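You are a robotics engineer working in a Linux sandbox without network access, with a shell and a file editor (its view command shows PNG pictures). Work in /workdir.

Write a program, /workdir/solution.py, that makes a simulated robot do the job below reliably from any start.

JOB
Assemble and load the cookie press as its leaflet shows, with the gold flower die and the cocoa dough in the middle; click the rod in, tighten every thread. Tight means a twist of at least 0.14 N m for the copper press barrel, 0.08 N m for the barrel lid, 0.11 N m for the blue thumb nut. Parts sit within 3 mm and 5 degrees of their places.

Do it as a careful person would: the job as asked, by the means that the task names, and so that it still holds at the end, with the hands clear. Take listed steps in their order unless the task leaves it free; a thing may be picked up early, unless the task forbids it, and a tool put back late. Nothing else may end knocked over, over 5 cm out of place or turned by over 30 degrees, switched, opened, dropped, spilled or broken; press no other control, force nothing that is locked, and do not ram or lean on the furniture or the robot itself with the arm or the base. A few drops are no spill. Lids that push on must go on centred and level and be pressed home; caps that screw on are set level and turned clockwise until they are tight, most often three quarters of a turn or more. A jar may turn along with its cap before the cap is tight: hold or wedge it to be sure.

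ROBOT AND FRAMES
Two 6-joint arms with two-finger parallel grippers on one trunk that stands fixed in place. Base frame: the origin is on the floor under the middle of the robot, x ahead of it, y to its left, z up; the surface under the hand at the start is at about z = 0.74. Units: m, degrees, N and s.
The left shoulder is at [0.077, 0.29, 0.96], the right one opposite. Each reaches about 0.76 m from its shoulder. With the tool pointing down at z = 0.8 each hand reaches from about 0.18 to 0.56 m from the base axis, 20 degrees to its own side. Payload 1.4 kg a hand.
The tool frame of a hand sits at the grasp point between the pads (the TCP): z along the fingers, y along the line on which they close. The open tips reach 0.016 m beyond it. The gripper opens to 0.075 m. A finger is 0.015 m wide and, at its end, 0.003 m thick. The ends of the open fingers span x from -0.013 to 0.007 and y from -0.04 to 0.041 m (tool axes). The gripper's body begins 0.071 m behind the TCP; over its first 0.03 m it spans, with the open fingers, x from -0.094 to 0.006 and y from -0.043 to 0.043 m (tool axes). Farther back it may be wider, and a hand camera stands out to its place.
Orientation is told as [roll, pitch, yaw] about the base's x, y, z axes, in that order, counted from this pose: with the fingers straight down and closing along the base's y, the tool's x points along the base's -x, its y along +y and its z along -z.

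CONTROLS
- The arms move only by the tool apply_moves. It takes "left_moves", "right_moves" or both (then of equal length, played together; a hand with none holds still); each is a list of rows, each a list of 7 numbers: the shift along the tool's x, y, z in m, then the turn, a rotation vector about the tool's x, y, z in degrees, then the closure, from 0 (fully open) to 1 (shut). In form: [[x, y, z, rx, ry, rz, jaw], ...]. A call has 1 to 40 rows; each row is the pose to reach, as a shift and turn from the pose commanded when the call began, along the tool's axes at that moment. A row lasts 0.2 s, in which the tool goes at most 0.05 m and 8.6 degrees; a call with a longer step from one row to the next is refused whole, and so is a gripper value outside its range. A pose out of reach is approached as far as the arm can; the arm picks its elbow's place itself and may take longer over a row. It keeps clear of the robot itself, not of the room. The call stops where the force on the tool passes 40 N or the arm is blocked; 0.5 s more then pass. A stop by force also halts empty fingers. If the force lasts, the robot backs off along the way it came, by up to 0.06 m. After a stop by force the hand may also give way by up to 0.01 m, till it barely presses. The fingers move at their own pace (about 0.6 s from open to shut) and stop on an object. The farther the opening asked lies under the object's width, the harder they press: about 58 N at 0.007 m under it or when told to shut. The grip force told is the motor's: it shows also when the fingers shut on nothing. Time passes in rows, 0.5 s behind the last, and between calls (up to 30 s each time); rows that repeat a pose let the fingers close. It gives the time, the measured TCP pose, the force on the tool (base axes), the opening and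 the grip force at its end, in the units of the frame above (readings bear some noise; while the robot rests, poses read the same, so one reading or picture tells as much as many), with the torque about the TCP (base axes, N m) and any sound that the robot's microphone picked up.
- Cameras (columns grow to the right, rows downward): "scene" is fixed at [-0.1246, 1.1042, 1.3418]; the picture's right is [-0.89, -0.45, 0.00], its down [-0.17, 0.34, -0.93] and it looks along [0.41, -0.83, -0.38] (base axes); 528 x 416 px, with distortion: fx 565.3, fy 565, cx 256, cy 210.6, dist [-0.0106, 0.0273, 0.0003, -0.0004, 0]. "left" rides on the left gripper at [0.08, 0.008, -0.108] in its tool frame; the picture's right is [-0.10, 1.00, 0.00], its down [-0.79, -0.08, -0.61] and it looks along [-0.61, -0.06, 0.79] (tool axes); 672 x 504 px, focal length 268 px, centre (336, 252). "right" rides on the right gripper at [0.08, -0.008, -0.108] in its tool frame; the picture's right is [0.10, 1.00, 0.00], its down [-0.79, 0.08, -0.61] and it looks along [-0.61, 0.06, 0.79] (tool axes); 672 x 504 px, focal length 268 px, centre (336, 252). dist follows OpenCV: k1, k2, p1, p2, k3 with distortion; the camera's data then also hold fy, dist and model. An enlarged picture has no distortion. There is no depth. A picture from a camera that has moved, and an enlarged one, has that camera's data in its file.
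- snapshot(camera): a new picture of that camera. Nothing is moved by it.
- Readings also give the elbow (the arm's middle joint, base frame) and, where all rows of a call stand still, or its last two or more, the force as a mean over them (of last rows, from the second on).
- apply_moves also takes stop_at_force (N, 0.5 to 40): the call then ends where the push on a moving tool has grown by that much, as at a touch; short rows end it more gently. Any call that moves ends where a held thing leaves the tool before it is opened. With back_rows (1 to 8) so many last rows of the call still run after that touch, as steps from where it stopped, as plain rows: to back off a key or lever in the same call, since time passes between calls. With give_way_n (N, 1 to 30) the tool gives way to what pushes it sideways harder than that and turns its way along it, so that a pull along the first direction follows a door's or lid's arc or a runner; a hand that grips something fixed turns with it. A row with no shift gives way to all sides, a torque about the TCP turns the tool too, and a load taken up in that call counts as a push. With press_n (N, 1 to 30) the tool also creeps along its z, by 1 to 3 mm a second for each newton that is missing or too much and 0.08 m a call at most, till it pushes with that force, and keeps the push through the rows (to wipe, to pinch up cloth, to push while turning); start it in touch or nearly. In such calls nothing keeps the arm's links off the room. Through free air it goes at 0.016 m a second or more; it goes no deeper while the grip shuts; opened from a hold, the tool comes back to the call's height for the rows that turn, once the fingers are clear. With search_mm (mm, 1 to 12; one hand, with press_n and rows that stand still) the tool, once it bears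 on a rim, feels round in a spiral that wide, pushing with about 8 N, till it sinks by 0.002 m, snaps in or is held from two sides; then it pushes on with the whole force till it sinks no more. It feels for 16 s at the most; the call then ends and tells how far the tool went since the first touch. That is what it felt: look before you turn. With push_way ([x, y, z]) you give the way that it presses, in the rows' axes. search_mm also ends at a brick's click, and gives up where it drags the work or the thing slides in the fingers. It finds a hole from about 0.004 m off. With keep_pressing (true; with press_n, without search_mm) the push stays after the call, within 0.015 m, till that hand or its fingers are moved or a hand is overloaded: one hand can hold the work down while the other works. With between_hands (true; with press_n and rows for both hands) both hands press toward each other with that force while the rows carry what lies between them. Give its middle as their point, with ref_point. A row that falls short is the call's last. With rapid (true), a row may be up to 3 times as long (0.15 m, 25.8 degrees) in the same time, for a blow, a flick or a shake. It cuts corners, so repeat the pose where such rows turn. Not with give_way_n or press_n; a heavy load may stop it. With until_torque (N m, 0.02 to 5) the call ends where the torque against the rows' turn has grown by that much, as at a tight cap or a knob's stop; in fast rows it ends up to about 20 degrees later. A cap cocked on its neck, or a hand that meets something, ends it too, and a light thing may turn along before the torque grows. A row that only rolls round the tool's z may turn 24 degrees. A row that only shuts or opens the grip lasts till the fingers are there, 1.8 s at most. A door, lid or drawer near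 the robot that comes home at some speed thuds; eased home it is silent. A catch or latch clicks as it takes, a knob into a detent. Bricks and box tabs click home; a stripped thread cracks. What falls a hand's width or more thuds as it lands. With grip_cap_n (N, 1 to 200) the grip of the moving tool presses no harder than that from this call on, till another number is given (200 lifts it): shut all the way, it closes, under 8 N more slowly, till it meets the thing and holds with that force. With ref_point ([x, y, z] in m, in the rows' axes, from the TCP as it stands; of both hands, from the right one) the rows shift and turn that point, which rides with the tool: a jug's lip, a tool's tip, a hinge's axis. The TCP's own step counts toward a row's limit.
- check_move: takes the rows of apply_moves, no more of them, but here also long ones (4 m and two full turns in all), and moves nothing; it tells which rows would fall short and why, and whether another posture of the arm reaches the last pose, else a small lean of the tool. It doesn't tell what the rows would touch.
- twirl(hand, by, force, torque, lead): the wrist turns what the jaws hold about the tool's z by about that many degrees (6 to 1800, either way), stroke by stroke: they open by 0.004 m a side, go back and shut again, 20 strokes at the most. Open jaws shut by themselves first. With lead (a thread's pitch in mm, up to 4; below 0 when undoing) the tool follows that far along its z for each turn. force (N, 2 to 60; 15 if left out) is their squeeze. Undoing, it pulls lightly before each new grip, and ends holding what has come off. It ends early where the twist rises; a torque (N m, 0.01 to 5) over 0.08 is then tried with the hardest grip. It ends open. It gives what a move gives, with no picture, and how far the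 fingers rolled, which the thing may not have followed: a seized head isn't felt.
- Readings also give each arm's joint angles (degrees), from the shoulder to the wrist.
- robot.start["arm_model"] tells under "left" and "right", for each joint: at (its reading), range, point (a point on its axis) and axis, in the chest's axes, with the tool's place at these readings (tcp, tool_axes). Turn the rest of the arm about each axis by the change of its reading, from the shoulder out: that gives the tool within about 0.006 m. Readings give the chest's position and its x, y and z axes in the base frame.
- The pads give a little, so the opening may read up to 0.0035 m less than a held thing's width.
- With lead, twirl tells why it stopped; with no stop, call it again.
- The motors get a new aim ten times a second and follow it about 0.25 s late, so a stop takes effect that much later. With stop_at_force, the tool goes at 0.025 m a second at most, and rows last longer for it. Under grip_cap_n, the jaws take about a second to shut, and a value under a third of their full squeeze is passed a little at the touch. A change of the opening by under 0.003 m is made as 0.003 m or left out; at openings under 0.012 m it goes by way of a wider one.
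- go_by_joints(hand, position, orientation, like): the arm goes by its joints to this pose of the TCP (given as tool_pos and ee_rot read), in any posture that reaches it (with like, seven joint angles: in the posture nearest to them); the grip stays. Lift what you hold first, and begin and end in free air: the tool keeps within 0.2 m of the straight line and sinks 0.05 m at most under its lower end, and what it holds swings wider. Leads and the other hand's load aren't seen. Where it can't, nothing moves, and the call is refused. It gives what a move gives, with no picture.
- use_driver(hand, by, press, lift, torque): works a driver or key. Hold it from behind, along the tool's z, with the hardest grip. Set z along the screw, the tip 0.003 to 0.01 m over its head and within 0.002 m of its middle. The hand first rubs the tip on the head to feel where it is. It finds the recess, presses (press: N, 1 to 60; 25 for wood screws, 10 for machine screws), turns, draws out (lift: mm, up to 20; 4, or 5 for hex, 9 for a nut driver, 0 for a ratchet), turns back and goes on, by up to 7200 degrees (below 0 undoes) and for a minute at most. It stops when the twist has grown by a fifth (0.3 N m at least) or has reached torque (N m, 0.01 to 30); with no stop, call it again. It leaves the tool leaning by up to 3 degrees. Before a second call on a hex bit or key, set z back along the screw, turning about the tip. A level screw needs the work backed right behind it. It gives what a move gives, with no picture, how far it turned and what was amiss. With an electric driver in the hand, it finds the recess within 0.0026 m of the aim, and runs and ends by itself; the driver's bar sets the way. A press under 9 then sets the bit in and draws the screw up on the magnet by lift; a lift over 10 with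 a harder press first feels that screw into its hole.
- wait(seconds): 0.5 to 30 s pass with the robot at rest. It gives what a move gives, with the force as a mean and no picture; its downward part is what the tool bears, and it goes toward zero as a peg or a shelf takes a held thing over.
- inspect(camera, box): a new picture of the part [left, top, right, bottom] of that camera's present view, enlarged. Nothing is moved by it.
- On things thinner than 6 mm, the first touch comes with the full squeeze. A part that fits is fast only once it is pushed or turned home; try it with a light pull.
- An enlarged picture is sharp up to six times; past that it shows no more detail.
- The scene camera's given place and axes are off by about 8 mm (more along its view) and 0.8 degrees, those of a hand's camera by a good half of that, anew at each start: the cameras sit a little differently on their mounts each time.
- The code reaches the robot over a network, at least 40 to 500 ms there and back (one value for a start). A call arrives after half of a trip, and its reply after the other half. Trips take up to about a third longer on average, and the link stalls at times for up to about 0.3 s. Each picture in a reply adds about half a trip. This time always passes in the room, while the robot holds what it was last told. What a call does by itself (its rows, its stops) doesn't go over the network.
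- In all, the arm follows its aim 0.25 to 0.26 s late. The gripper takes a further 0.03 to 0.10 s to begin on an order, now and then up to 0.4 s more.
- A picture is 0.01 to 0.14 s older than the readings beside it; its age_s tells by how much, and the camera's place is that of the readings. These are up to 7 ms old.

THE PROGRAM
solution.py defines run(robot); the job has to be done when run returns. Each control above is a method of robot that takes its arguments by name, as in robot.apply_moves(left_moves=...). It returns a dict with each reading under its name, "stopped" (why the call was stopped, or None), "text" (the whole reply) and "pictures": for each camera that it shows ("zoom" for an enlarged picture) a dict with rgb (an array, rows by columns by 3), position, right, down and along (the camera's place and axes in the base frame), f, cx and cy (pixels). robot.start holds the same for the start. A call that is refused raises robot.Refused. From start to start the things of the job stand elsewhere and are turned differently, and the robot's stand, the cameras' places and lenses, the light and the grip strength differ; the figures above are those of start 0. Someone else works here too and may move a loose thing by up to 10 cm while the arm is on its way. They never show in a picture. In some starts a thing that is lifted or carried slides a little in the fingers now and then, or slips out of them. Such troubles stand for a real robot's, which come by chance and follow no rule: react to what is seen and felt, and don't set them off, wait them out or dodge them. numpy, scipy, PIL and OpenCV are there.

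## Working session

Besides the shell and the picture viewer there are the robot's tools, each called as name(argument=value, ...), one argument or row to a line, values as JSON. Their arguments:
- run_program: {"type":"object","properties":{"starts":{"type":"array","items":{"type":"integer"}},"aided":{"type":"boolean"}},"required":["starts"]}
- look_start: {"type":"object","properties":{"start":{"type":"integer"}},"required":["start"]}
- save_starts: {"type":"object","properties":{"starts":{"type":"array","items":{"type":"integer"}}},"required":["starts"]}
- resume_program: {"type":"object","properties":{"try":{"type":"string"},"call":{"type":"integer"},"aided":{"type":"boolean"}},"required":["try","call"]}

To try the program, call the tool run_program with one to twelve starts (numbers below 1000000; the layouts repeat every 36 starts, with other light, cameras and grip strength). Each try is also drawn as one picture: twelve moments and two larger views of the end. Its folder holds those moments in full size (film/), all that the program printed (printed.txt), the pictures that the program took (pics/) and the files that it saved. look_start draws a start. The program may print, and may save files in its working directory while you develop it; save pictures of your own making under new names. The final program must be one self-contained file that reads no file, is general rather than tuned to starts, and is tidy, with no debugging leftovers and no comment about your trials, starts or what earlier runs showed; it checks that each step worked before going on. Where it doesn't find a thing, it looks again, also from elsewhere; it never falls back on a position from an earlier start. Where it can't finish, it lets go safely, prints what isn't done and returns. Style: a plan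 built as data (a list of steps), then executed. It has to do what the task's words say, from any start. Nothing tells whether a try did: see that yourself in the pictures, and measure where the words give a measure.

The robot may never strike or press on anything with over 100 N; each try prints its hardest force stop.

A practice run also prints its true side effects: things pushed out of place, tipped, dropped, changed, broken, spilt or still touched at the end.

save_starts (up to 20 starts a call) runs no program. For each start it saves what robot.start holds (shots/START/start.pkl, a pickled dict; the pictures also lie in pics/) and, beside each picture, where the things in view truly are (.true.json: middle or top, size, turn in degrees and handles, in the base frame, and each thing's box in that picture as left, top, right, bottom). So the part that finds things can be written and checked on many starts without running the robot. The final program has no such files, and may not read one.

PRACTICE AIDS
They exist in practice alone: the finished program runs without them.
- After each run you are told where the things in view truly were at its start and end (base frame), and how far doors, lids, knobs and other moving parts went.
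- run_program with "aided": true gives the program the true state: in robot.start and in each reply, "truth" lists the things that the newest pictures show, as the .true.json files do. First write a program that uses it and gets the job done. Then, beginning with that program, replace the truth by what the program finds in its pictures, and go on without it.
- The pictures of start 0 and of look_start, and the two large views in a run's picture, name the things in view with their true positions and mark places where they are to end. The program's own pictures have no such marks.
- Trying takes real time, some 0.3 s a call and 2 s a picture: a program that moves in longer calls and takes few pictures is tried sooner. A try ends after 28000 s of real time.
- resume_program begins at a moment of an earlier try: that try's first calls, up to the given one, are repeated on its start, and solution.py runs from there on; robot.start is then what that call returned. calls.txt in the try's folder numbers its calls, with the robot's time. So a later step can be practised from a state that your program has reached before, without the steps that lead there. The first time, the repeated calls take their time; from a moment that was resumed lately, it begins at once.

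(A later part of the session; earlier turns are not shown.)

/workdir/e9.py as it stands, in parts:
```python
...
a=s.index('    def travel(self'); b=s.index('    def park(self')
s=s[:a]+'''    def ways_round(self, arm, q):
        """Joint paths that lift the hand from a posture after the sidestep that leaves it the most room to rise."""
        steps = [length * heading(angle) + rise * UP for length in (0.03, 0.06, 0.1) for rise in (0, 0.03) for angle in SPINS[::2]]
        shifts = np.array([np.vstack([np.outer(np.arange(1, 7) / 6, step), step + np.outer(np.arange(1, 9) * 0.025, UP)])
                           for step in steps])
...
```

run_program(
  starts=[172,173,174,175,176,177,178,179,180,181,182,183],
)

```text
start 172: the program ran to its end; ended at 1369 s after 888 calls; force stops 0; side effects: none; picture: runs/128_start172/film.png
truly, at the start (base frame, m): cookie press foot middle [0.546, 0.08, 0.756], turned -102.0 degrees; flower die middle [0.382, 0.327, 0.763], turned -92.0 degrees; honey dough round middle [0.37, -0.102, 0.759], turned -88.0 degrees; cocoa dough round middle [0.308, -0.069, 0.759], turned -88.0 degrees; honey dough round middle [0.31, -0.139, 0.759], turned -88.0 degrees; press piston middle [0.308, 0.401, 0.753], turned -97.0 degrees; press handle middle [0.386, 0.175, 0.746], turned 30.0 degrees; copper press barrel middle [0.545, 0.215, 0.765], turned -6.0 degrees; piston rod middle [0.465, -0.078, 0.795], turned -103.0 degrees; barrel lid middle [0.426, 0.069, 0.751], turned -49.0 degrees; blue thumb nut middle [0.277, 0.131, 0.748], turned 93.0 degrees; dough plate middle [0.329, -0.103, 0.746], turned -88.0 degrees; star die middle [0.302, 0.33, 0.763], turned -92.0 degrees; die holder middle [0.382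, 0.327, 0.75], turned -92.0 degrees; ribbon die middle [0.462, 0.325, 0.763], turned -92.0 degrees; rod holder middle [0.465, -0.078, 0.756], turned -103.0 degrees
truly, at the end (base frame, m): cookie press foot middle [0.332, 0.237, 0.756], turned -2.0 degrees; flower die middle [0.332, 0.236, 0.76], turned -119.0 degrees; press piston middle [0.333, 0.236, 0.861], turned 158.0 degrees; press handle middle [0.333, 0.237, 0.937], turned -29.0 degrees; copper press barrel middle [0.332, 0.237, 0.82], turned 72.0 degrees; piston rod middle [0.333, 0.236, 0.906], turned -119.0 degrees; barrel lid middle [0.332, 0.237, 0.876], turned -22.0 degrees; blue thumb nut middle [0.333, 0.237, 0.952], turned 80.0 degrees; star die middle [0.302, 0.33, 0.763], turned -92.0 degrees; die holder middle [0.382, 0.327, 0.75], turned -92.0 degrees; ribbon die middle [0.462, 0.325, 0.763], turned -92.0 degrees; pick holder middle [0.495, 0.645, 0.752], turned -90.0 degrees; dough plate middle [0.329, -0.103, 0.746], turned -88.0 degrees; honey-topped comb cake middle [0.58, 0.586, 0.756], turned -90.0 degrees; rod holder middle [0.462, -0.076, 0.756], turned -104.0 degrees; chocolate-topped comb cake middle [0.58, 0.668, 0.756], turned -90.0 degrees
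screw nut: the rod slips in the fingers
The cookie press is assembled and loaded.

start 173: the program ran to its end; ended at 1200 s after 897 calls; force stops 0; side effects: none; picture: runs/128_start173/film.png
truly, at the start (base frame, m): cookie press foot middle [0.433, 0.13, 0.756], turned -5.0 degrees; flower die middle [0.362, 0.341, 0.763], turned -105.0 degrees; honey dough round middle [0.35, -0.067, 0.759], turned -90.0 degrees; cocoa dough round middle [0.288, -0.032, 0.759], turned -90.0 degrees; honey dough round middle [0.288, -0.103, 0.759], turned -90.0 degrees; press piston middle [0.233, 0.238, 0.753], turned 47.0 degrees; press handle middle [0.55, 0.157, 0.746], turned 56.0 degrees; copper press barrel middle [0.566, 0.258, 0.765], turned 16.0 degrees; piston rod middle [0.49, -0.057, 0.795], turned -119.0 degrees; barrel lid middle [0.331, 0.211, 0.751], turned -20.0 degrees; blue thumb nut middle [0.504, -0.128, 0.748], turned -2.0 degrees; dough plate middle [0.309, -0.067, 0.746], turned -90.0 degrees; ribbon die middle [0.439, 0.32, 0.763], turned -105.0 degrees; rod holder middle [0.49, -0.057, 0.756], turned -119.0 degrees; die holder middle [0.362, 0.341, 0.75], turned -105.0 degrees; star die middle [0.285, 0.361, 0.763], turned -105.0 degrees
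truly, at the end (base frame, m): cookie press foot middle [0.363, 0.251, 0.756], turned -39.0 degrees; flower die middle [0.362, 0.251, 0.76], turned -135.0 degrees; press piston middle [0.364, 0.251, 0.861], turned 43.0 degrees; press handle middle [0.364, 0.252, 0.937], turned -23.0 degrees; copper press barrel middle [0.363, 0.251, 0.82], turned 71.0 degrees; piston rod middle [0.364, 0.251, 0.906], turned -113.0 degrees; barrel lid middle [0.363, 0.251, 0.876], turned -83.0 degrees; blue thumb nut middle [0.364, 0.251, 0.952], turned 130.0 degrees; star die middle [0.285, 0.361, 0.763], turned -105.0 degrees; die holder middle [0.362, 0.341, 0.75], turned -105.0 degrees; ribbon die middle [0.439, 0.32, 0.763], turned -105.0 degrees; pick holder middle [0.495, 0.645, 0.752], turned -90.0 degrees; dough plate middle [0.309, -0.067, 0.746], turned -90.0 degrees
stand foot: the left arm was stopped: stopped in row 5 (left hand): the held thing left the tool; the commanded pose is now the measured one
The cookie press is assembled and loaded.

start 174: the program ran to its end; ended at 1372 s after 832 calls; force stops 0; side effects: none; picture: runs/128_start174/film.png
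truly, at the start (base frame, m): cookie press foot middle [0.299, 0.13, 0.756], turned 86.0 degrees; flower die middle [0.444, 0.365, 0.763], turned -90.0 degrees; honey dough round middle [0.348, -0.082, 0.759], turned -99.0 degrees; cocoa dough round middle [0.292, -0.038, 0.759], turned -99.0 degrees; honey dough round middle [0.282, -0.108, 0.759], turned -99.0 degrees; press piston middle [0.413, 0.101, 0.753], turned -124.0 degrees; press handle middle [0.47, -0.103, 0.746], turned -173.0 degrees; copper press barrel middle [0.55, 0.248, 0.765], turned 58.0 degrees; piston rod middle [0.491, 0.054, 0.795], turned -76.0 degrees; barrel lid middle [0.268, 0.242, 0.751], turned -119.0 degrees; blue thumb nut middle [0.389, 0.18, 0.748], turned 28.0 degrees; dough plate middle [0.307, -0.076, 0.746], turned -99.0 degrees; rod holder middle [0.491, 0.054, 0.756], turned -76.0 degrees; star die middle [0.364, 0.365, 0.763], turned -90.0 degrees; die holder middle [0.444, 0.365, 0.75], turned -90.0 degrees; ribbon die middle [0.524, 0.365, 0.763], turned -90.0 degrees
truly, at the end (base frame, m): cookie press foot middle [0.362, 0.283, 0.756], turned 56.0 degrees; flower die middle [0.363, 0.283, 0.76], turned -118.0 degrees; press piston middle [0.363, 0.282, 0.861], turned 161.0 degrees; press handle middle [0.363, 0.282, 0.937], turned -75.0 degrees; copper press barrel middle [0.362, 0.283, 0.82], turned 80.0 degrees; piston rod middle [0.363, 0.282, 0.906], turned 15.0 degrees; barrel lid middle [0.362, 0.283, 0.876], turned -76.0 degrees; blue thumb nut middle [0.363, 0.282, 0.952], turned 16.0 degrees; star die middle [0.364, 0.365, 0.763], turned -90.0 degrees; die holder middle [0.444, 0.365, 0.75], turned -90.0 degrees; ribbon die middle [0.524, 0.365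, 0.763], turned -90.0 degrees; pick holder middle [0.495, 0.645, 0.752], turned -90.0 degrees; dough plate middle [0.307, -0.076, 0.746], turned -99.0 degrees; honey-topped comb cake middle [0.58, 0.586, 0.756], turned -90.0 degrees
The cookie press is assembled and loaded.

start 175: the program ran to its end; ended at 1191 s after 942 calls; force stops 0; side effects: none; picture: runs/128_start175/film.png
truly, at the start (base frame, m): cookie press foot middle [0.496, 0.261, 0.756], turned -103.0 degrees; flower die middle [0.468, 0.426, 0.763], turned -100.0 degrees; honey dough round middle [0.471, 0.008, 0.759], turned -92.0 degrees; cocoa dough round middle [0.41, 0.045, 0.759], turned -92.0 degrees; honey dough round middle [0.408, -0.026, 0.759], turned -92.0 degrees; press piston middle [0.652, 0.381, 0.753], turned -20.0 degrees; press handle middle [0.623, -0.002, 0.746], turned 15.0 degrees; copper press barrel middle [0.637, 0.283, 0.765], turned 16.0 degrees; piston rod middle [0.645, 0.111, 0.795], turned -111.0 degrees; barrel lid middle [0.33, 0.29, 0.751], turned 41.0 degrees; blue thumb nut middle [0.421, 0.145, 0.748], turned 102.0 degrees; dough plate middle [0.43, 0.009, 0.746], turned -92.0 degrees; star die middle [0.389, 0.439, 0.763], turned -100.0 degrees; die holder middle [0.468, 0.426, 0.75], turned -100.0 degrees; ribbon die middle [0.546, 0.412, 0.763], turned -100.0 degrees; rod holder middle [0.645, 0.111, 0.756], turned -111.0 degrees
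truly, at the end (base frame, m): cookie press foot middle [0.372, 0.206, 0.756], turned -117.0 degrees; flower die middle [0.372, 0.207, 0.76], turned -135.0 degrees; honey dough round middle [0.371, 0.206, 0.833], turned -175.0 degrees; press piston middle [0.373, 0.206, 0.861], turned -59.0 degrees; press handle middle [0.373, 0.206, 0.937], turned -38.0 degrees; copper press barrel middle [0.372, 0.206, 0.82], turned -102.0 degrees; piston rod middle [0.373, 0.206, 0.906], turned -129.0 degrees; barrel lid middle [0.372, 0.206, 0.876], turned -36.0 degrees; blue thumb nut middle [0.373, 0.206, 0.952], turned 53.0 degrees; star die middle [0.389, 0.439, 0.763], turned -100.0 degrees; die holder middle [0.468, 0.426, 0.75], turned -100.0 degrees; ribbon die middle [0.546, 0.412, 0.763], turned -100.0 degrees; sugar bee middle [0.595, 0.61, 0.764], turned 0.0 degrees
insert cocoa: the left arm was stopped: stopped in row 7 (left hand): the held thing left the tool; the commanded pose is now the measured one
The cookie press is assembled and loaded.

start 176: the program ran to its end; ended at 1286 s after 861 calls; force stops 0; side effects: none; picture: runs/128_start176/film.png
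truly, at the start (base frame, m): cookie press foot middle [0.475, 0.19, 0.756], turned -22.0 degrees; flower die middle [0.396, 0.397, 0.763], turned -95.0 degrees; honey dough round middle [0.454, -0.029, 0.759], turned -96.0 degrees; cocoa dough round middle [0.397, 0.013, 0.759], turned -96.0 degrees; honey dough round middle [0.389, -0.057, 0.759], turned -96.0 degrees; press piston middle [0.295, 0.107, 0.753], turned -165.0 degrees; press handle middle [0.589, 0.132, 0.746], turned 25.0 degrees; copper press barrel middle [0.536, 0.303, 0.765], turned -6.0 degrees; piston rod middle [0.555, 0.032, 0.795], turned -73.0 degrees; barrel lid middle [0.366, 0.126, 0.751], turned -178.0 degrees; blue thumb nut middle [0.337, 0.257, 0.748], turned -166.0 degrees; dough plate middle [0.413, -0.024, 0.746], turned -96.0 degrees; star die middle [0.316, 0.403, 0.763], turned -95.0 degrees; die holder middle [0.396, 0.397, 0.75], turned -95.0 degrees; ribbon die middle [0.476, 0.39, 0.763], turned -95.0 degrees; rod holder middle [0.555, 0.032, 0.756], turned -73.0 degrees
truly, at the end (base frame, m): cookie press foot middle [0.364, 0.291, 0.756], turned -7.0 degrees; flower die middle [0.364, 0.291, 0.76], turned -110.0 degrees; honey dough round middle [0.363, 0.29, 0.833], turned -55.0 degrees; press piston middle [0.364, 0.29, 0.861], turned -136.0 degrees; press handle middle [0.364, 0.29, 0.937], turned -63.0 degrees; copper press barrel middle [0.364, 0.291, 0.82], turned 100.0 degrees; piston rod middle [0.364, 0.29, 0.906], turned -63.0 degrees; barrel lid middle [0.364, 0.291, 0.876], turned -149.0 degrees; blue thumb nut middle [0.364, 0.29, 0.952], turned -153.0 degrees; star die middle [0.316, 0.403, 0.763], turned -95.0 degrees; die holder middle [0.396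, 0.397, 0.75], turned -95.0 degrees; ribbon die middle [0.476, 0.39, 0.763], turned -95.0 degrees; pick holder middle [0.545, 0.695, 0.752], turned -90.0 degrees
The cookie press is assembled and loaded.

start 177: the program ran to its end; ended at 1445 s after 979 calls; force stops 0; side effects: none; picture: runs/128_start177/film.png
truly, at the start (base frame, m): cookie press foot middle [0.351, 0.092, 0.756], turned 58.0 degrees; flower die middle [0.446, 0.294, 0.763], turned -99.0 degrees; honey dough round middle [0.375, -0.093, 0.759], turned -104.0 degrees; cocoa dough round middle [0.324, -0.044, 0.759], turned -104.0 degrees; honey dough round middle [0.307, -0.113, 0.759], turned -104.0 degrees; press piston middle [0.403, 0.412, 0.753], turned 157.0 degrees; press handle middle [0.54, -0.118, 0.746], turned -63.0 degrees; copper press barrel middle [0.494, 0.134, 0.765], turned 76.0 degrees; piston rod middle [0.483, 0.014, 0.795], turned -88.0 degrees; barrel lid middle [0.267, 0.204, 0.751], turned -120.0 degrees; blue thumb nut middle [0.276, 0.333, 0.748], turned -126.0 degrees; dough plate middle [0.335, -0.083, 0.746], turned -104.0 degrees; star die middle [0.367, 0.307, 0.763], turned -99.0 degrees; die holder middle [0.446, 0.294, 0.75], turned -99.0 degrees; rod holder middle [0.483, 0.014, 0.756], turned -88.0 degrees; ribbon die middle [0.525, 0.28, 0.763], turned -99.0 degrees
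truly, at the end (base frame, m): cookie press foot middle [0.372, 0.223, 0.756], turned 28.0 degrees; flower die middle [0.372, 0.223, 0.76], turned -118.0 degrees; press piston middle [0.373, 0.222, 0.861], turned 115.0 degrees; press handle middle [0.373, 0.222, 0.937], turned 112.0 degrees; copper press barrel middle [0.372, 0.223, 0.82], turned 75.0 degrees; piston rod middle [0.373, 0.222, 0.906], turned 21.0 degrees; barrel lid middle [0.372, 0.223, 0.876], turned -76.0 degrees; blue thumb nut middle [0.373, 0.222, 0.952], turned 65.0 degrees; star die middle [0.367, 0.307, 0.763], turned -99.0 degrees; die holder middle [0.446, 0.294, 0.75], turned -99.0 degrees; sugar bee middle [0.495, 0.51, 0.764], turned 0.0 degrees; sugar flower middle [0.495, 0.555, 0.762], turned 0.0 degrees; ribbon die middle [0.525, 0.28, 0.763], turned -99.0 degrees; sugar bee middle [0.495, 0.6, 0.764], turned 0.0 degrees; sugar flower middle [0.495, 0.645, 0.762], turned 0.0 degrees; pick holder middle [0.495, 0.645, 0.752], turned -90.0 degrees
insert handle: the handle is not where it was
screw nut: the rod slips in the fingers
The cookie press is assembled and loaded.

start 178: the program ran to its end; ended at 1246 s after 996 calls; force stops 0; side effects: none; picture: runs/128_start178/film.png
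truly, at the start (base frame, m): cookie press foot middle [0.527, 0.114, 0.756], turned -171.0 degrees; flower die middle [0.507, 0.366, 0.763], turned -95.0 degrees; honey dough round middle [0.517, -0.075, 0.759], turned -88.0 degrees; cocoa dough round middle [0.455, -0.041, 0.759], turned -88.0 degrees; honey dough round middle [0.457, -0.112, 0.759], turned -88.0 degrees; press piston middle [0.37, 0.227, 0.753], turned 0.0 degrees; press handle middle [0.559, -0.198, 0.746], turned -177.0 degrees; copper press barrel middle [0.677, 0.142, 0.765], turned 27.0 degrees; piston rod middle [0.667, -0.017, 0.795], turned -61.0 degrees; barrel lid middle [0.652, 0.258, 0.751], turned 142.0 degrees; blue thumb nut middle [0.504, 0.281, 0.748], turned -85.0 degrees; dough plate middle [0.476, -0.076, 0.746], turned -88.0 degrees; star die middle [0.428, 0.373, 0.763], turned -95.0 degrees; die holder middle [0.507, 0.366, 0.75], turned -95.0 degrees; ribbon die middle [0.587, 0.358, 0.763], turned -95.0 degrees; rod holder middle [0.667, -0.017, 0.756], turned -61.0 degrees
truly, at the end (base frame, m): cookie press foot middle [0.4, 0.235, 0.756], turned 97.0 degrees; flower die middle [0.4, 0.235, 0.76], turned -72.0 degrees; honey dough round middle [0.399, 0.234, 0.833], turned -37.0 degrees; cocoa dough round middle [0.399, 0.234, 0.804], turned -62.0 degrees; honey dough round middle [0.399, 0.236, 0.775], turned -47.0 degrees; press piston middle [0.401, 0.234, 0.861], turned -9.0 degrees; press handle middle [0.401, 0.234, 0.937], turned 125.0 degrees; copper press barrel middle [0.4, 0.235, 0.82], turned 66.0 degrees; piston rod middle [0.401, 0.234, 0.906], turned -55.0 degrees; barrel lid middle [0.4, 0.235, 0.876], turned 132.0 degrees; blue thumb nut middle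 [0.401, 0.234, 0.952], turned -108.0 degrees; star die middle [0.428, 0.373, 0.763], turned -95.0 degrees; die holder middle [0.507, 0.366, 0.75], turned -95.0 degrees; ribbon die middle [0.587, 0.358, 0.763], turned -95.0 degrees; dough plate middle [0.476, -0.076, 0.746], turned -88.0 degrees; sugar bee middle [0.645, 0.51, 0.764], turned 0.0 degrees
The cookie press is assembled and loaded.

start 179: the program ran to its end; ended at 1618 s after 890 calls; force stops 0; side effects: none; picture: runs/128_start179/film.png
truly, at the start (base frame, m): cookie press foot middle [0.543, 0.049, 0.756], turned -77.0 degrees; flower die middle [0.356, 0.295, 0.763], turned -113.0 degrees; honey dough round middle [0.347, -0.078, 0.759], turned -82.0 degrees; cocoa dough round middle [0.281, -0.052, 0.759], turned -82.0 degrees; honey dough round middle [0.291, -0.122, 0.759], turned -82.0 degrees; press piston middle [0.556, 0.286, 0.753], turned -101.0 degrees; press handle middle [0.428, -0.093, 0.746], turned 90.0 degrees; copper press barrel middle [0.552, 0.199, 0.765], turned -172.0 degrees; piston rod middle [0.407, 0.079, 0.795], turned -88.0 degrees; barrel lid middle [0.291, 0.171, 0.751], turned 85.0 degrees; blue thumb nut middle [0.296, 0.102, 0.748], turned -89.0 degrees; dough plate middle [0.306, -0.084, 0.746], turned -82.0 degrees; rod holder middle [0.407, 0.079, 0.756], turned -88.0 degrees; ribbon die middle [0.43, 0.264, 0.763], turned -113.0 degrees; die holder middle [0.356, 0.295, 0.75], turned -113.0 degrees; star die middle [0.282, 0.326, 0.763], turned -113.0 degrees
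truly, at the end (base frame, m): cookie press foot middle [0.327, 0.214, 0.756], turned -5.0 degrees; flower die middle [0.327, 0.214, 0.76], turned -122.0 degrees; press piston middle [0.328, 0.214, 0.861], turned 115.0 degrees; press handle middle [0.328, 0.214, 0.937], turned -12.0 degrees; copper press barrel middle [0.327, 0.214, 0.82], turned 71.0 degrees; piston rod middle [0.328, 0.214, 0.906], turned -102.0 degrees; barrel lid middle [0.327, 0.214, 0.876], turned 96.0 degrees; blue thumb nut middle [0.328, 0.214, 0.952], turned -85.0 degrees; star die middle [0.282, 0.326, 0.763], turned -113.0 degrees; die holder middle [0.356, 0.295, 0.75], turned -113.0 degrees; ribbon die middle [0.43, 0.264, 0.763], turned -113.0 degrees; dough plate middle [0.306, -0.084, 0.746], turned -82.0 degrees; pick holder middle [0.495, 0.645, 0.752], turned -90.0 degrees; rod holder middle [0.406, 0.08, 0.756], turned -88.0 degrees; honey-topped comb cake middle [0.58, 0.586, 0.756], turned -90.0 degrees
insert handle: the handle is not where it was
The cookie press is assembled and loaded.

start 180: the program ran to its end; ended at 1132 s after 856 calls; force stops 0; side effects: none; picture: runs/128_start180/film.png
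truly, at the start (base frame, m): cookie press foot middle [0.433, 0.132, 0.756], turned 97.0 degrees; flower die middle [0.393, 0.331, 0.763], turned -88.0 degrees; honey dough round middle [0.403, -0.089, 0.759], turned -92.0 degrees; cocoa dough round middle [0.342, -0.051, 0.759], turned -92.0 degrees; honey dough round middle [0.34, -0.122, 0.759], turned -92.0 degrees; press piston middle [0.25, 0.153, 0.753], turned 9.0 degrees; press handle middle [0.322, 0.085, 0.746], turned 58.0 degrees; copper press barrel middle [0.524, 0.2, 0.765], turned -90.0 degrees; piston rod middle [0.506, -0.034, 0.795], turned -83.0 degrees; barrel lid middle [0.543, 0.08, 0.751], turned -148.0 degrees; blue thumb nut middle [0.255, 0.093, 0.748], turned -69.0 degrees; dough plate middle [0.362, -0.087, 0.746], turned -92.0 degrees; star die middle [0.313, 0.327, 0.763], turned -88.0 degrees; rod holder middle [0.506, -0.034, 0.756], turned -83.0 degrees; die holder middle [0.393, 0.331, 0.75], turned -88.0 degrees; ribbon die middle [0.473, 0.334, 0.763], turned -88.0 degrees
truly, at the end (base frame, m): cookie press foot middle [0.365, 0.245, 0.756], turned 36.0 degrees; flower die middle [0.366, 0.246, 0.76], turned -124.0 degrees; press piston middle [0.366, 0.245, 0.861], turned 15.0 degrees; press handle middle [0.366, 0.246, 0.937], turned 172.0 degrees; copper press barrel middle [0.365, 0.245, 0.82], turned -98.0 degrees; piston rod middle [0.366, 0.245, 0.906], turned -97.0 degrees; barrel lid middle [0.365, 0.245, 0.876], turned -132.0 degrees; blue thumb nut middle [0.366, 0.245, 0.952], turned -60.0 degrees; star die middle [0.313, 0.327, 0.763], turned -88.0 degrees; die holder middle [0.393, 0.331, 0.75], turned -88.0 degrees; ribbon die middle [0.473, 0.334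, 0.763], turned -88.0 degrees; pick holder middle [0.495, 0.645, 0.752], turned -90.0 degrees; dough plate middle [0.362, -0.087, 0.746], turned -92.0 degrees; honey-topped comb cake middle [0.58, 0.586, 0.756], turned -90.0 degrees
insert barrel: the barrel lies another way than was thought
The cookie press is assembled and loaded.

start 181: the program ran to its end; ended at 1138 s after 922 calls; force stops 0; side effects: none; picture: runs/128_start181/film.png
truly, at the start (base frame, m): cookie press foot middle [0.667, 0.067, 0.756], turned 80.0 degrees; flower die middle [0.442, 0.259, 0.763], turned -92.0 degrees; honey dough round middle [0.484, -0.145, 0.759], turned -99.0 degrees; cocoa dough round middle [0.428, -0.1, 0.759], turned -99.0 degrees; honey dough round middle [0.417, -0.17, 0.759], turned -99.0 degrees; press piston middle [0.497, 0.131, 0.753], turned -121.0 degrees; press handle middle [0.467, 0.026, 0.746], turned -175.0 degrees; copper press barrel middle [0.646, 0.234, 0.765], turned -56.0 degrees; piston rod middle [0.595, -0.054, 0.795], turned -67.0 degrees; barrel lid middle [0.465, 0.346, 0.751], turned -107.0 degrees; blue thumb nut middle [0.43, 0.098, 0.748], turned -132.0 degrees; star die middle [0.362, 0.262, 0.763], turned -92.0 degrees; dough plate middle [0.443, -0.138, 0.746], turned -99.0 degrees; die holder middle [0.442, 0.259, 0.75], turned -92.0 degrees; ribbon die middle [0.522, 0.256, 0.763], turned -92.0 degrees; rod holder middle [0.595, -0.054, 0.756], turned -67.0 degrees
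truly, at the end (base frame, m): cookie press foot middle [0.351, 0.17, 0.756], turned 68.0 degrees; flower die middle [0.35, 0.17, 0.76], turned -117.0 degrees; honey dough round middle [0.351, 0.17, 0.775], turned -26.0 degrees; cocoa dough round middle [0.351, 0.169, 0.804], turned -71.0 degrees; press piston middle [0.351, 0.169, 0.861], turned -109.0 degrees; press handle middle [0.351, 0.17, 0.937], turned 132.0 degrees; copper press barrel middle [0.351, 0.17, 0.82], turned 61.0 degrees; piston rod middle [0.351, 0.17, 0.906], turned -47.0 degrees; barrel lid middle [0.351, 0.17, 0.876], turned -125.0 degrees; blue thumb nut middle [0.351, 0.17, 0.952], turned -179.0 degrees; star die middle [0.362, 0.262, 0.763], turned -92.0 degrees; die holder middle [0.442, 0.259, 0.75], turned -92.0 degrees; ribbon die middle [0.522, 0.256, 0.763], turned -92.0 degrees; sugar bee middle [0.595, 0.46, 0.764], turned 0.0 degrees; dough plate middle [0.443, -0.138, 0.746], turned -99.0 degrees; sugar flower middle [0.595, 0.505, 0.762], turned 0.0 degrees
insert barrel: the barrel lies another way than was thought
The cookie press is assembled and loaded.

start 182: the program ran to its end; ended at 1382 s after 943 calls; force stops 0; side effects: none; picture: runs/128_start182/film.png
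truly, at the start (base frame, m): cookie press foot middle [0.445, 0.074, 0.756], turned -89.0 degrees; flower die middle [0.484, 0.31, 0.763], turned -93.0 degrees; honey dough round middle [0.467, -0.103, 0.759], turned -87.0 degrees; cocoa dough round middle [0.403, -0.071, 0.759], turned -87.0 degrees; honey dough round middle [0.407, -0.142, 0.759], turned -87.0 degrees; press piston middle [0.693, 0.267, 0.753], turned 150.0 degrees; press handle middle [0.695, -0.088, 0.746], turned 159.0 degrees; copper press barrel middle [0.492, 0.422, 0.765], turned 141.0 degrees; piston rod middle [0.618, 0.035, 0.795], turned -93.0 degrees; barrel lid middle [0.579, 0.228, 0.751], turned -5.0 degrees; blue thumb nut middle [0.347, 0.026, 0.748], turned -75.0 degrees; dough plate middle [0.426, -0.106, 0.746], turned -87.0 degrees; star die middle [0.404, 0.314, 0.763], turned -93.0 degrees; die holder middle [0.484, 0.31, 0.75], turned -93.0 degrees; sugar bee middle [0.595, 0.51, 0.764], turned 0.0 degrees; ribbon die middle [0.564, 0.306, 0.763], turned -93.0 degrees
truly, at the end (base frame, m): cookie press foot middle [0.364, 0.223, 0.756], turned -108.0 degrees; flower die middle [0.364, 0.224, 0.76], turned -120.0 degrees; honey dough round middle [0.365, 0.224, 0.775], turned -50.0 degrees; press piston middle [0.364, 0.224, 0.861], turned 118.0 degrees; press handle middle [0.364, 0.224, 0.937], turned 157.0 degrees; copper press barrel middle [0.364, 0.223, 0.82], turned -90.0 degrees; piston rod middle [0.364, 0.224, 0.906], turned -112.0 degrees; barrel lid middle [0.364, 0.223, 0.876], turned 22.0 degrees; blue thumb nut middle [0.364, 0.224, 0.952], turned -58.0 degrees; star die middle [0.404, 0.314, 0.763], turned -93.0 degrees; die holder middle [0.484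, 0.31, 0.75], turned -93.0 degrees; ribbon die middle [0.564, 0.306, 0.763], turned -93.0 degrees; sugar bee middle [0.595, 0.51, 0.764], turned 0.0 degrees; dough plate middle [0.426, -0.106, 0.746], turned -87.0 degrees; sugar flower middle [0.595, 0.555, 0.762], turned 0.0 degrees; sugar bee middle [0.595, 0.6, 0.764], turned 0.0 degrees
The cookie press is assembled and loaded.

start 183: the program ran to its end; ended at 1571 s after 910 calls; force stops 0; side effects: none; picture: runs/128_start183/film.png
truly, at the start (base frame, m): cookie press foot middle [0.469, 0.137, 0.756], turned 152.0 degrees; flower die middle [0.485, 0.322, 0.763], turned -90.0 degrees; honey dough round middle [0.497, -0.088, 0.759], turned -91.0 degrees; cocoa dough round middle [0.436, -0.051, 0.759], turned -91.0 degrees; honey dough round middle [0.435, -0.122, 0.759], turned -91.0 degrees; press piston middle [0.423, 0.422, 0.753], turned -57.0 degrees; press handle middle [0.675, 0.021, 0.746], turned 65.0 degrees; copper press barrel middle [0.598, 0.19, 0.765], turned -47.0 degrees; piston rod middle [0.588, -0.04, 0.795], turned -88.0 degrees; barrel lid middle [0.37, 0.24, 0.751], turned 87.0 degrees; blue thumb nut middle [0.482, 0.036, 0.748], turned 32.0 degrees; star die middle [0.405, 0.322, 0.763], turned -90.0 degrees; die holder middle [0.485, 0.322, 0.75], turned -90.0 degrees; sugar bee middle [0.595, 0.51, 0.764], turned 0.0 degrees; ribbon die middle [0.565, 0.322, 0.763], turned -90.0 degrees; sugar flower middle [0.595, 0.555, 0.762], turned 0.0 degrees
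truly, at the end (base frame, m): cookie press foot middle [0.364, 0.143, 0.756], turned 146.0 degrees; flower die middle [0.364, 0.143, 0.76], turned -124.0 degrees; honey dough round middle [0.363, 0.144, 0.833], turned -83.0 degrees; cocoa dough round middle [0.364, 0.142, 0.804], turned -79.0 degrees; press piston middle [0.364, 0.142, 0.861], turned -97.0 degrees; press handle middle [0.364, 0.142, 0.937], turned -69.0 degrees; copper press barrel middle [0.364, 0.143, 0.82], turned 58.0 degrees; piston rod middle [0.364, 0.142, 0.906], turned -70.0 degrees; barrel lid middle [0.364, 0.143, 0.876], turned 24.0 degrees; blue thumb nut middle [0.364, 0.142, 0.952], turned 14.0 degrees; star die middle [0.405, 0.322, 0.763], turned -90.0 degrees; die holder middle [0.485, 0.322, 0.75], turned -90.0 degrees; ribbon die middle [0.565, 0.322, 0.763], turned -90.0 degrees; sugar bee middle [0.595, 0.51, 0.764], turned 0.0 degrees; sugar flower middle [0.595, 0.555, 0.762], turned 0.0 degrees; sugar bee middle [0.595, 0.6, 0.764], turned 0.0 degrees
insert honey: the honey is not where it was
The cookie press is assembled and loaded.
```

```bash
cd /workdir && cmp solution.py final_128.py && echo same; ls runs/128_start173; tail -5 runs/128_start173/calls.txt | cut -c1-300; grep -c . runs/128_start173/calls.txt; grep -il 'crash\|crack' runs/128_*/calls.txt runs/128_*/printed.txt
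```

```text
same
calls.txt
film
film.png
pics
printed.txt
solution.py
893 1188.1 s apply_moves
894 1188.2 s inspect
895 1188.5 s inspect
896 1191.7 s apply_moves
897 1200.4 s apply_moves
897
```

View /workdir/runs/128_start173/film.png

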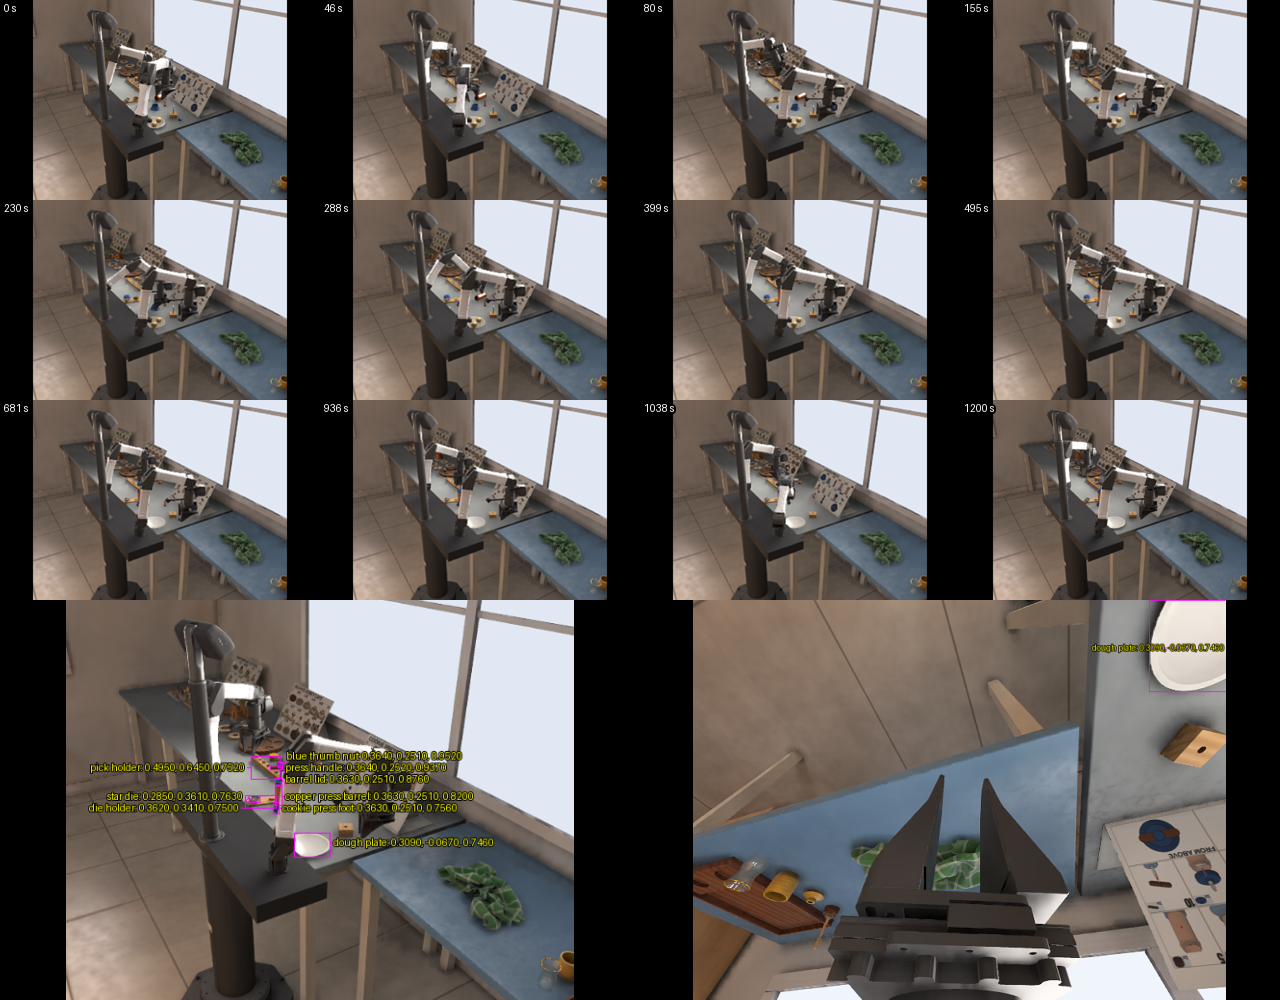

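```bash
cd /workdir && python3 - <<'E'
import glob
from PIL import Image, ImageDraw
M=Image.new('RGB',(4*380,3*285))
for k,s in enumerate(range(172,184)):
    fs=sorted(glob.glob(f'runs/128_start{s}/pics/*.png'))
    im=Image.open(fs[-2]).convert('RGB').resize((380,285)); ImageDraw.Draw(im).text((4,4),f'{s} {fs[-2].split("/")[-1]}',fill=(255,255,0))
    M.paste(im,(k%4*380,k//4*285))
M.save('v/a.png')
E
```

```text
(no output)
```

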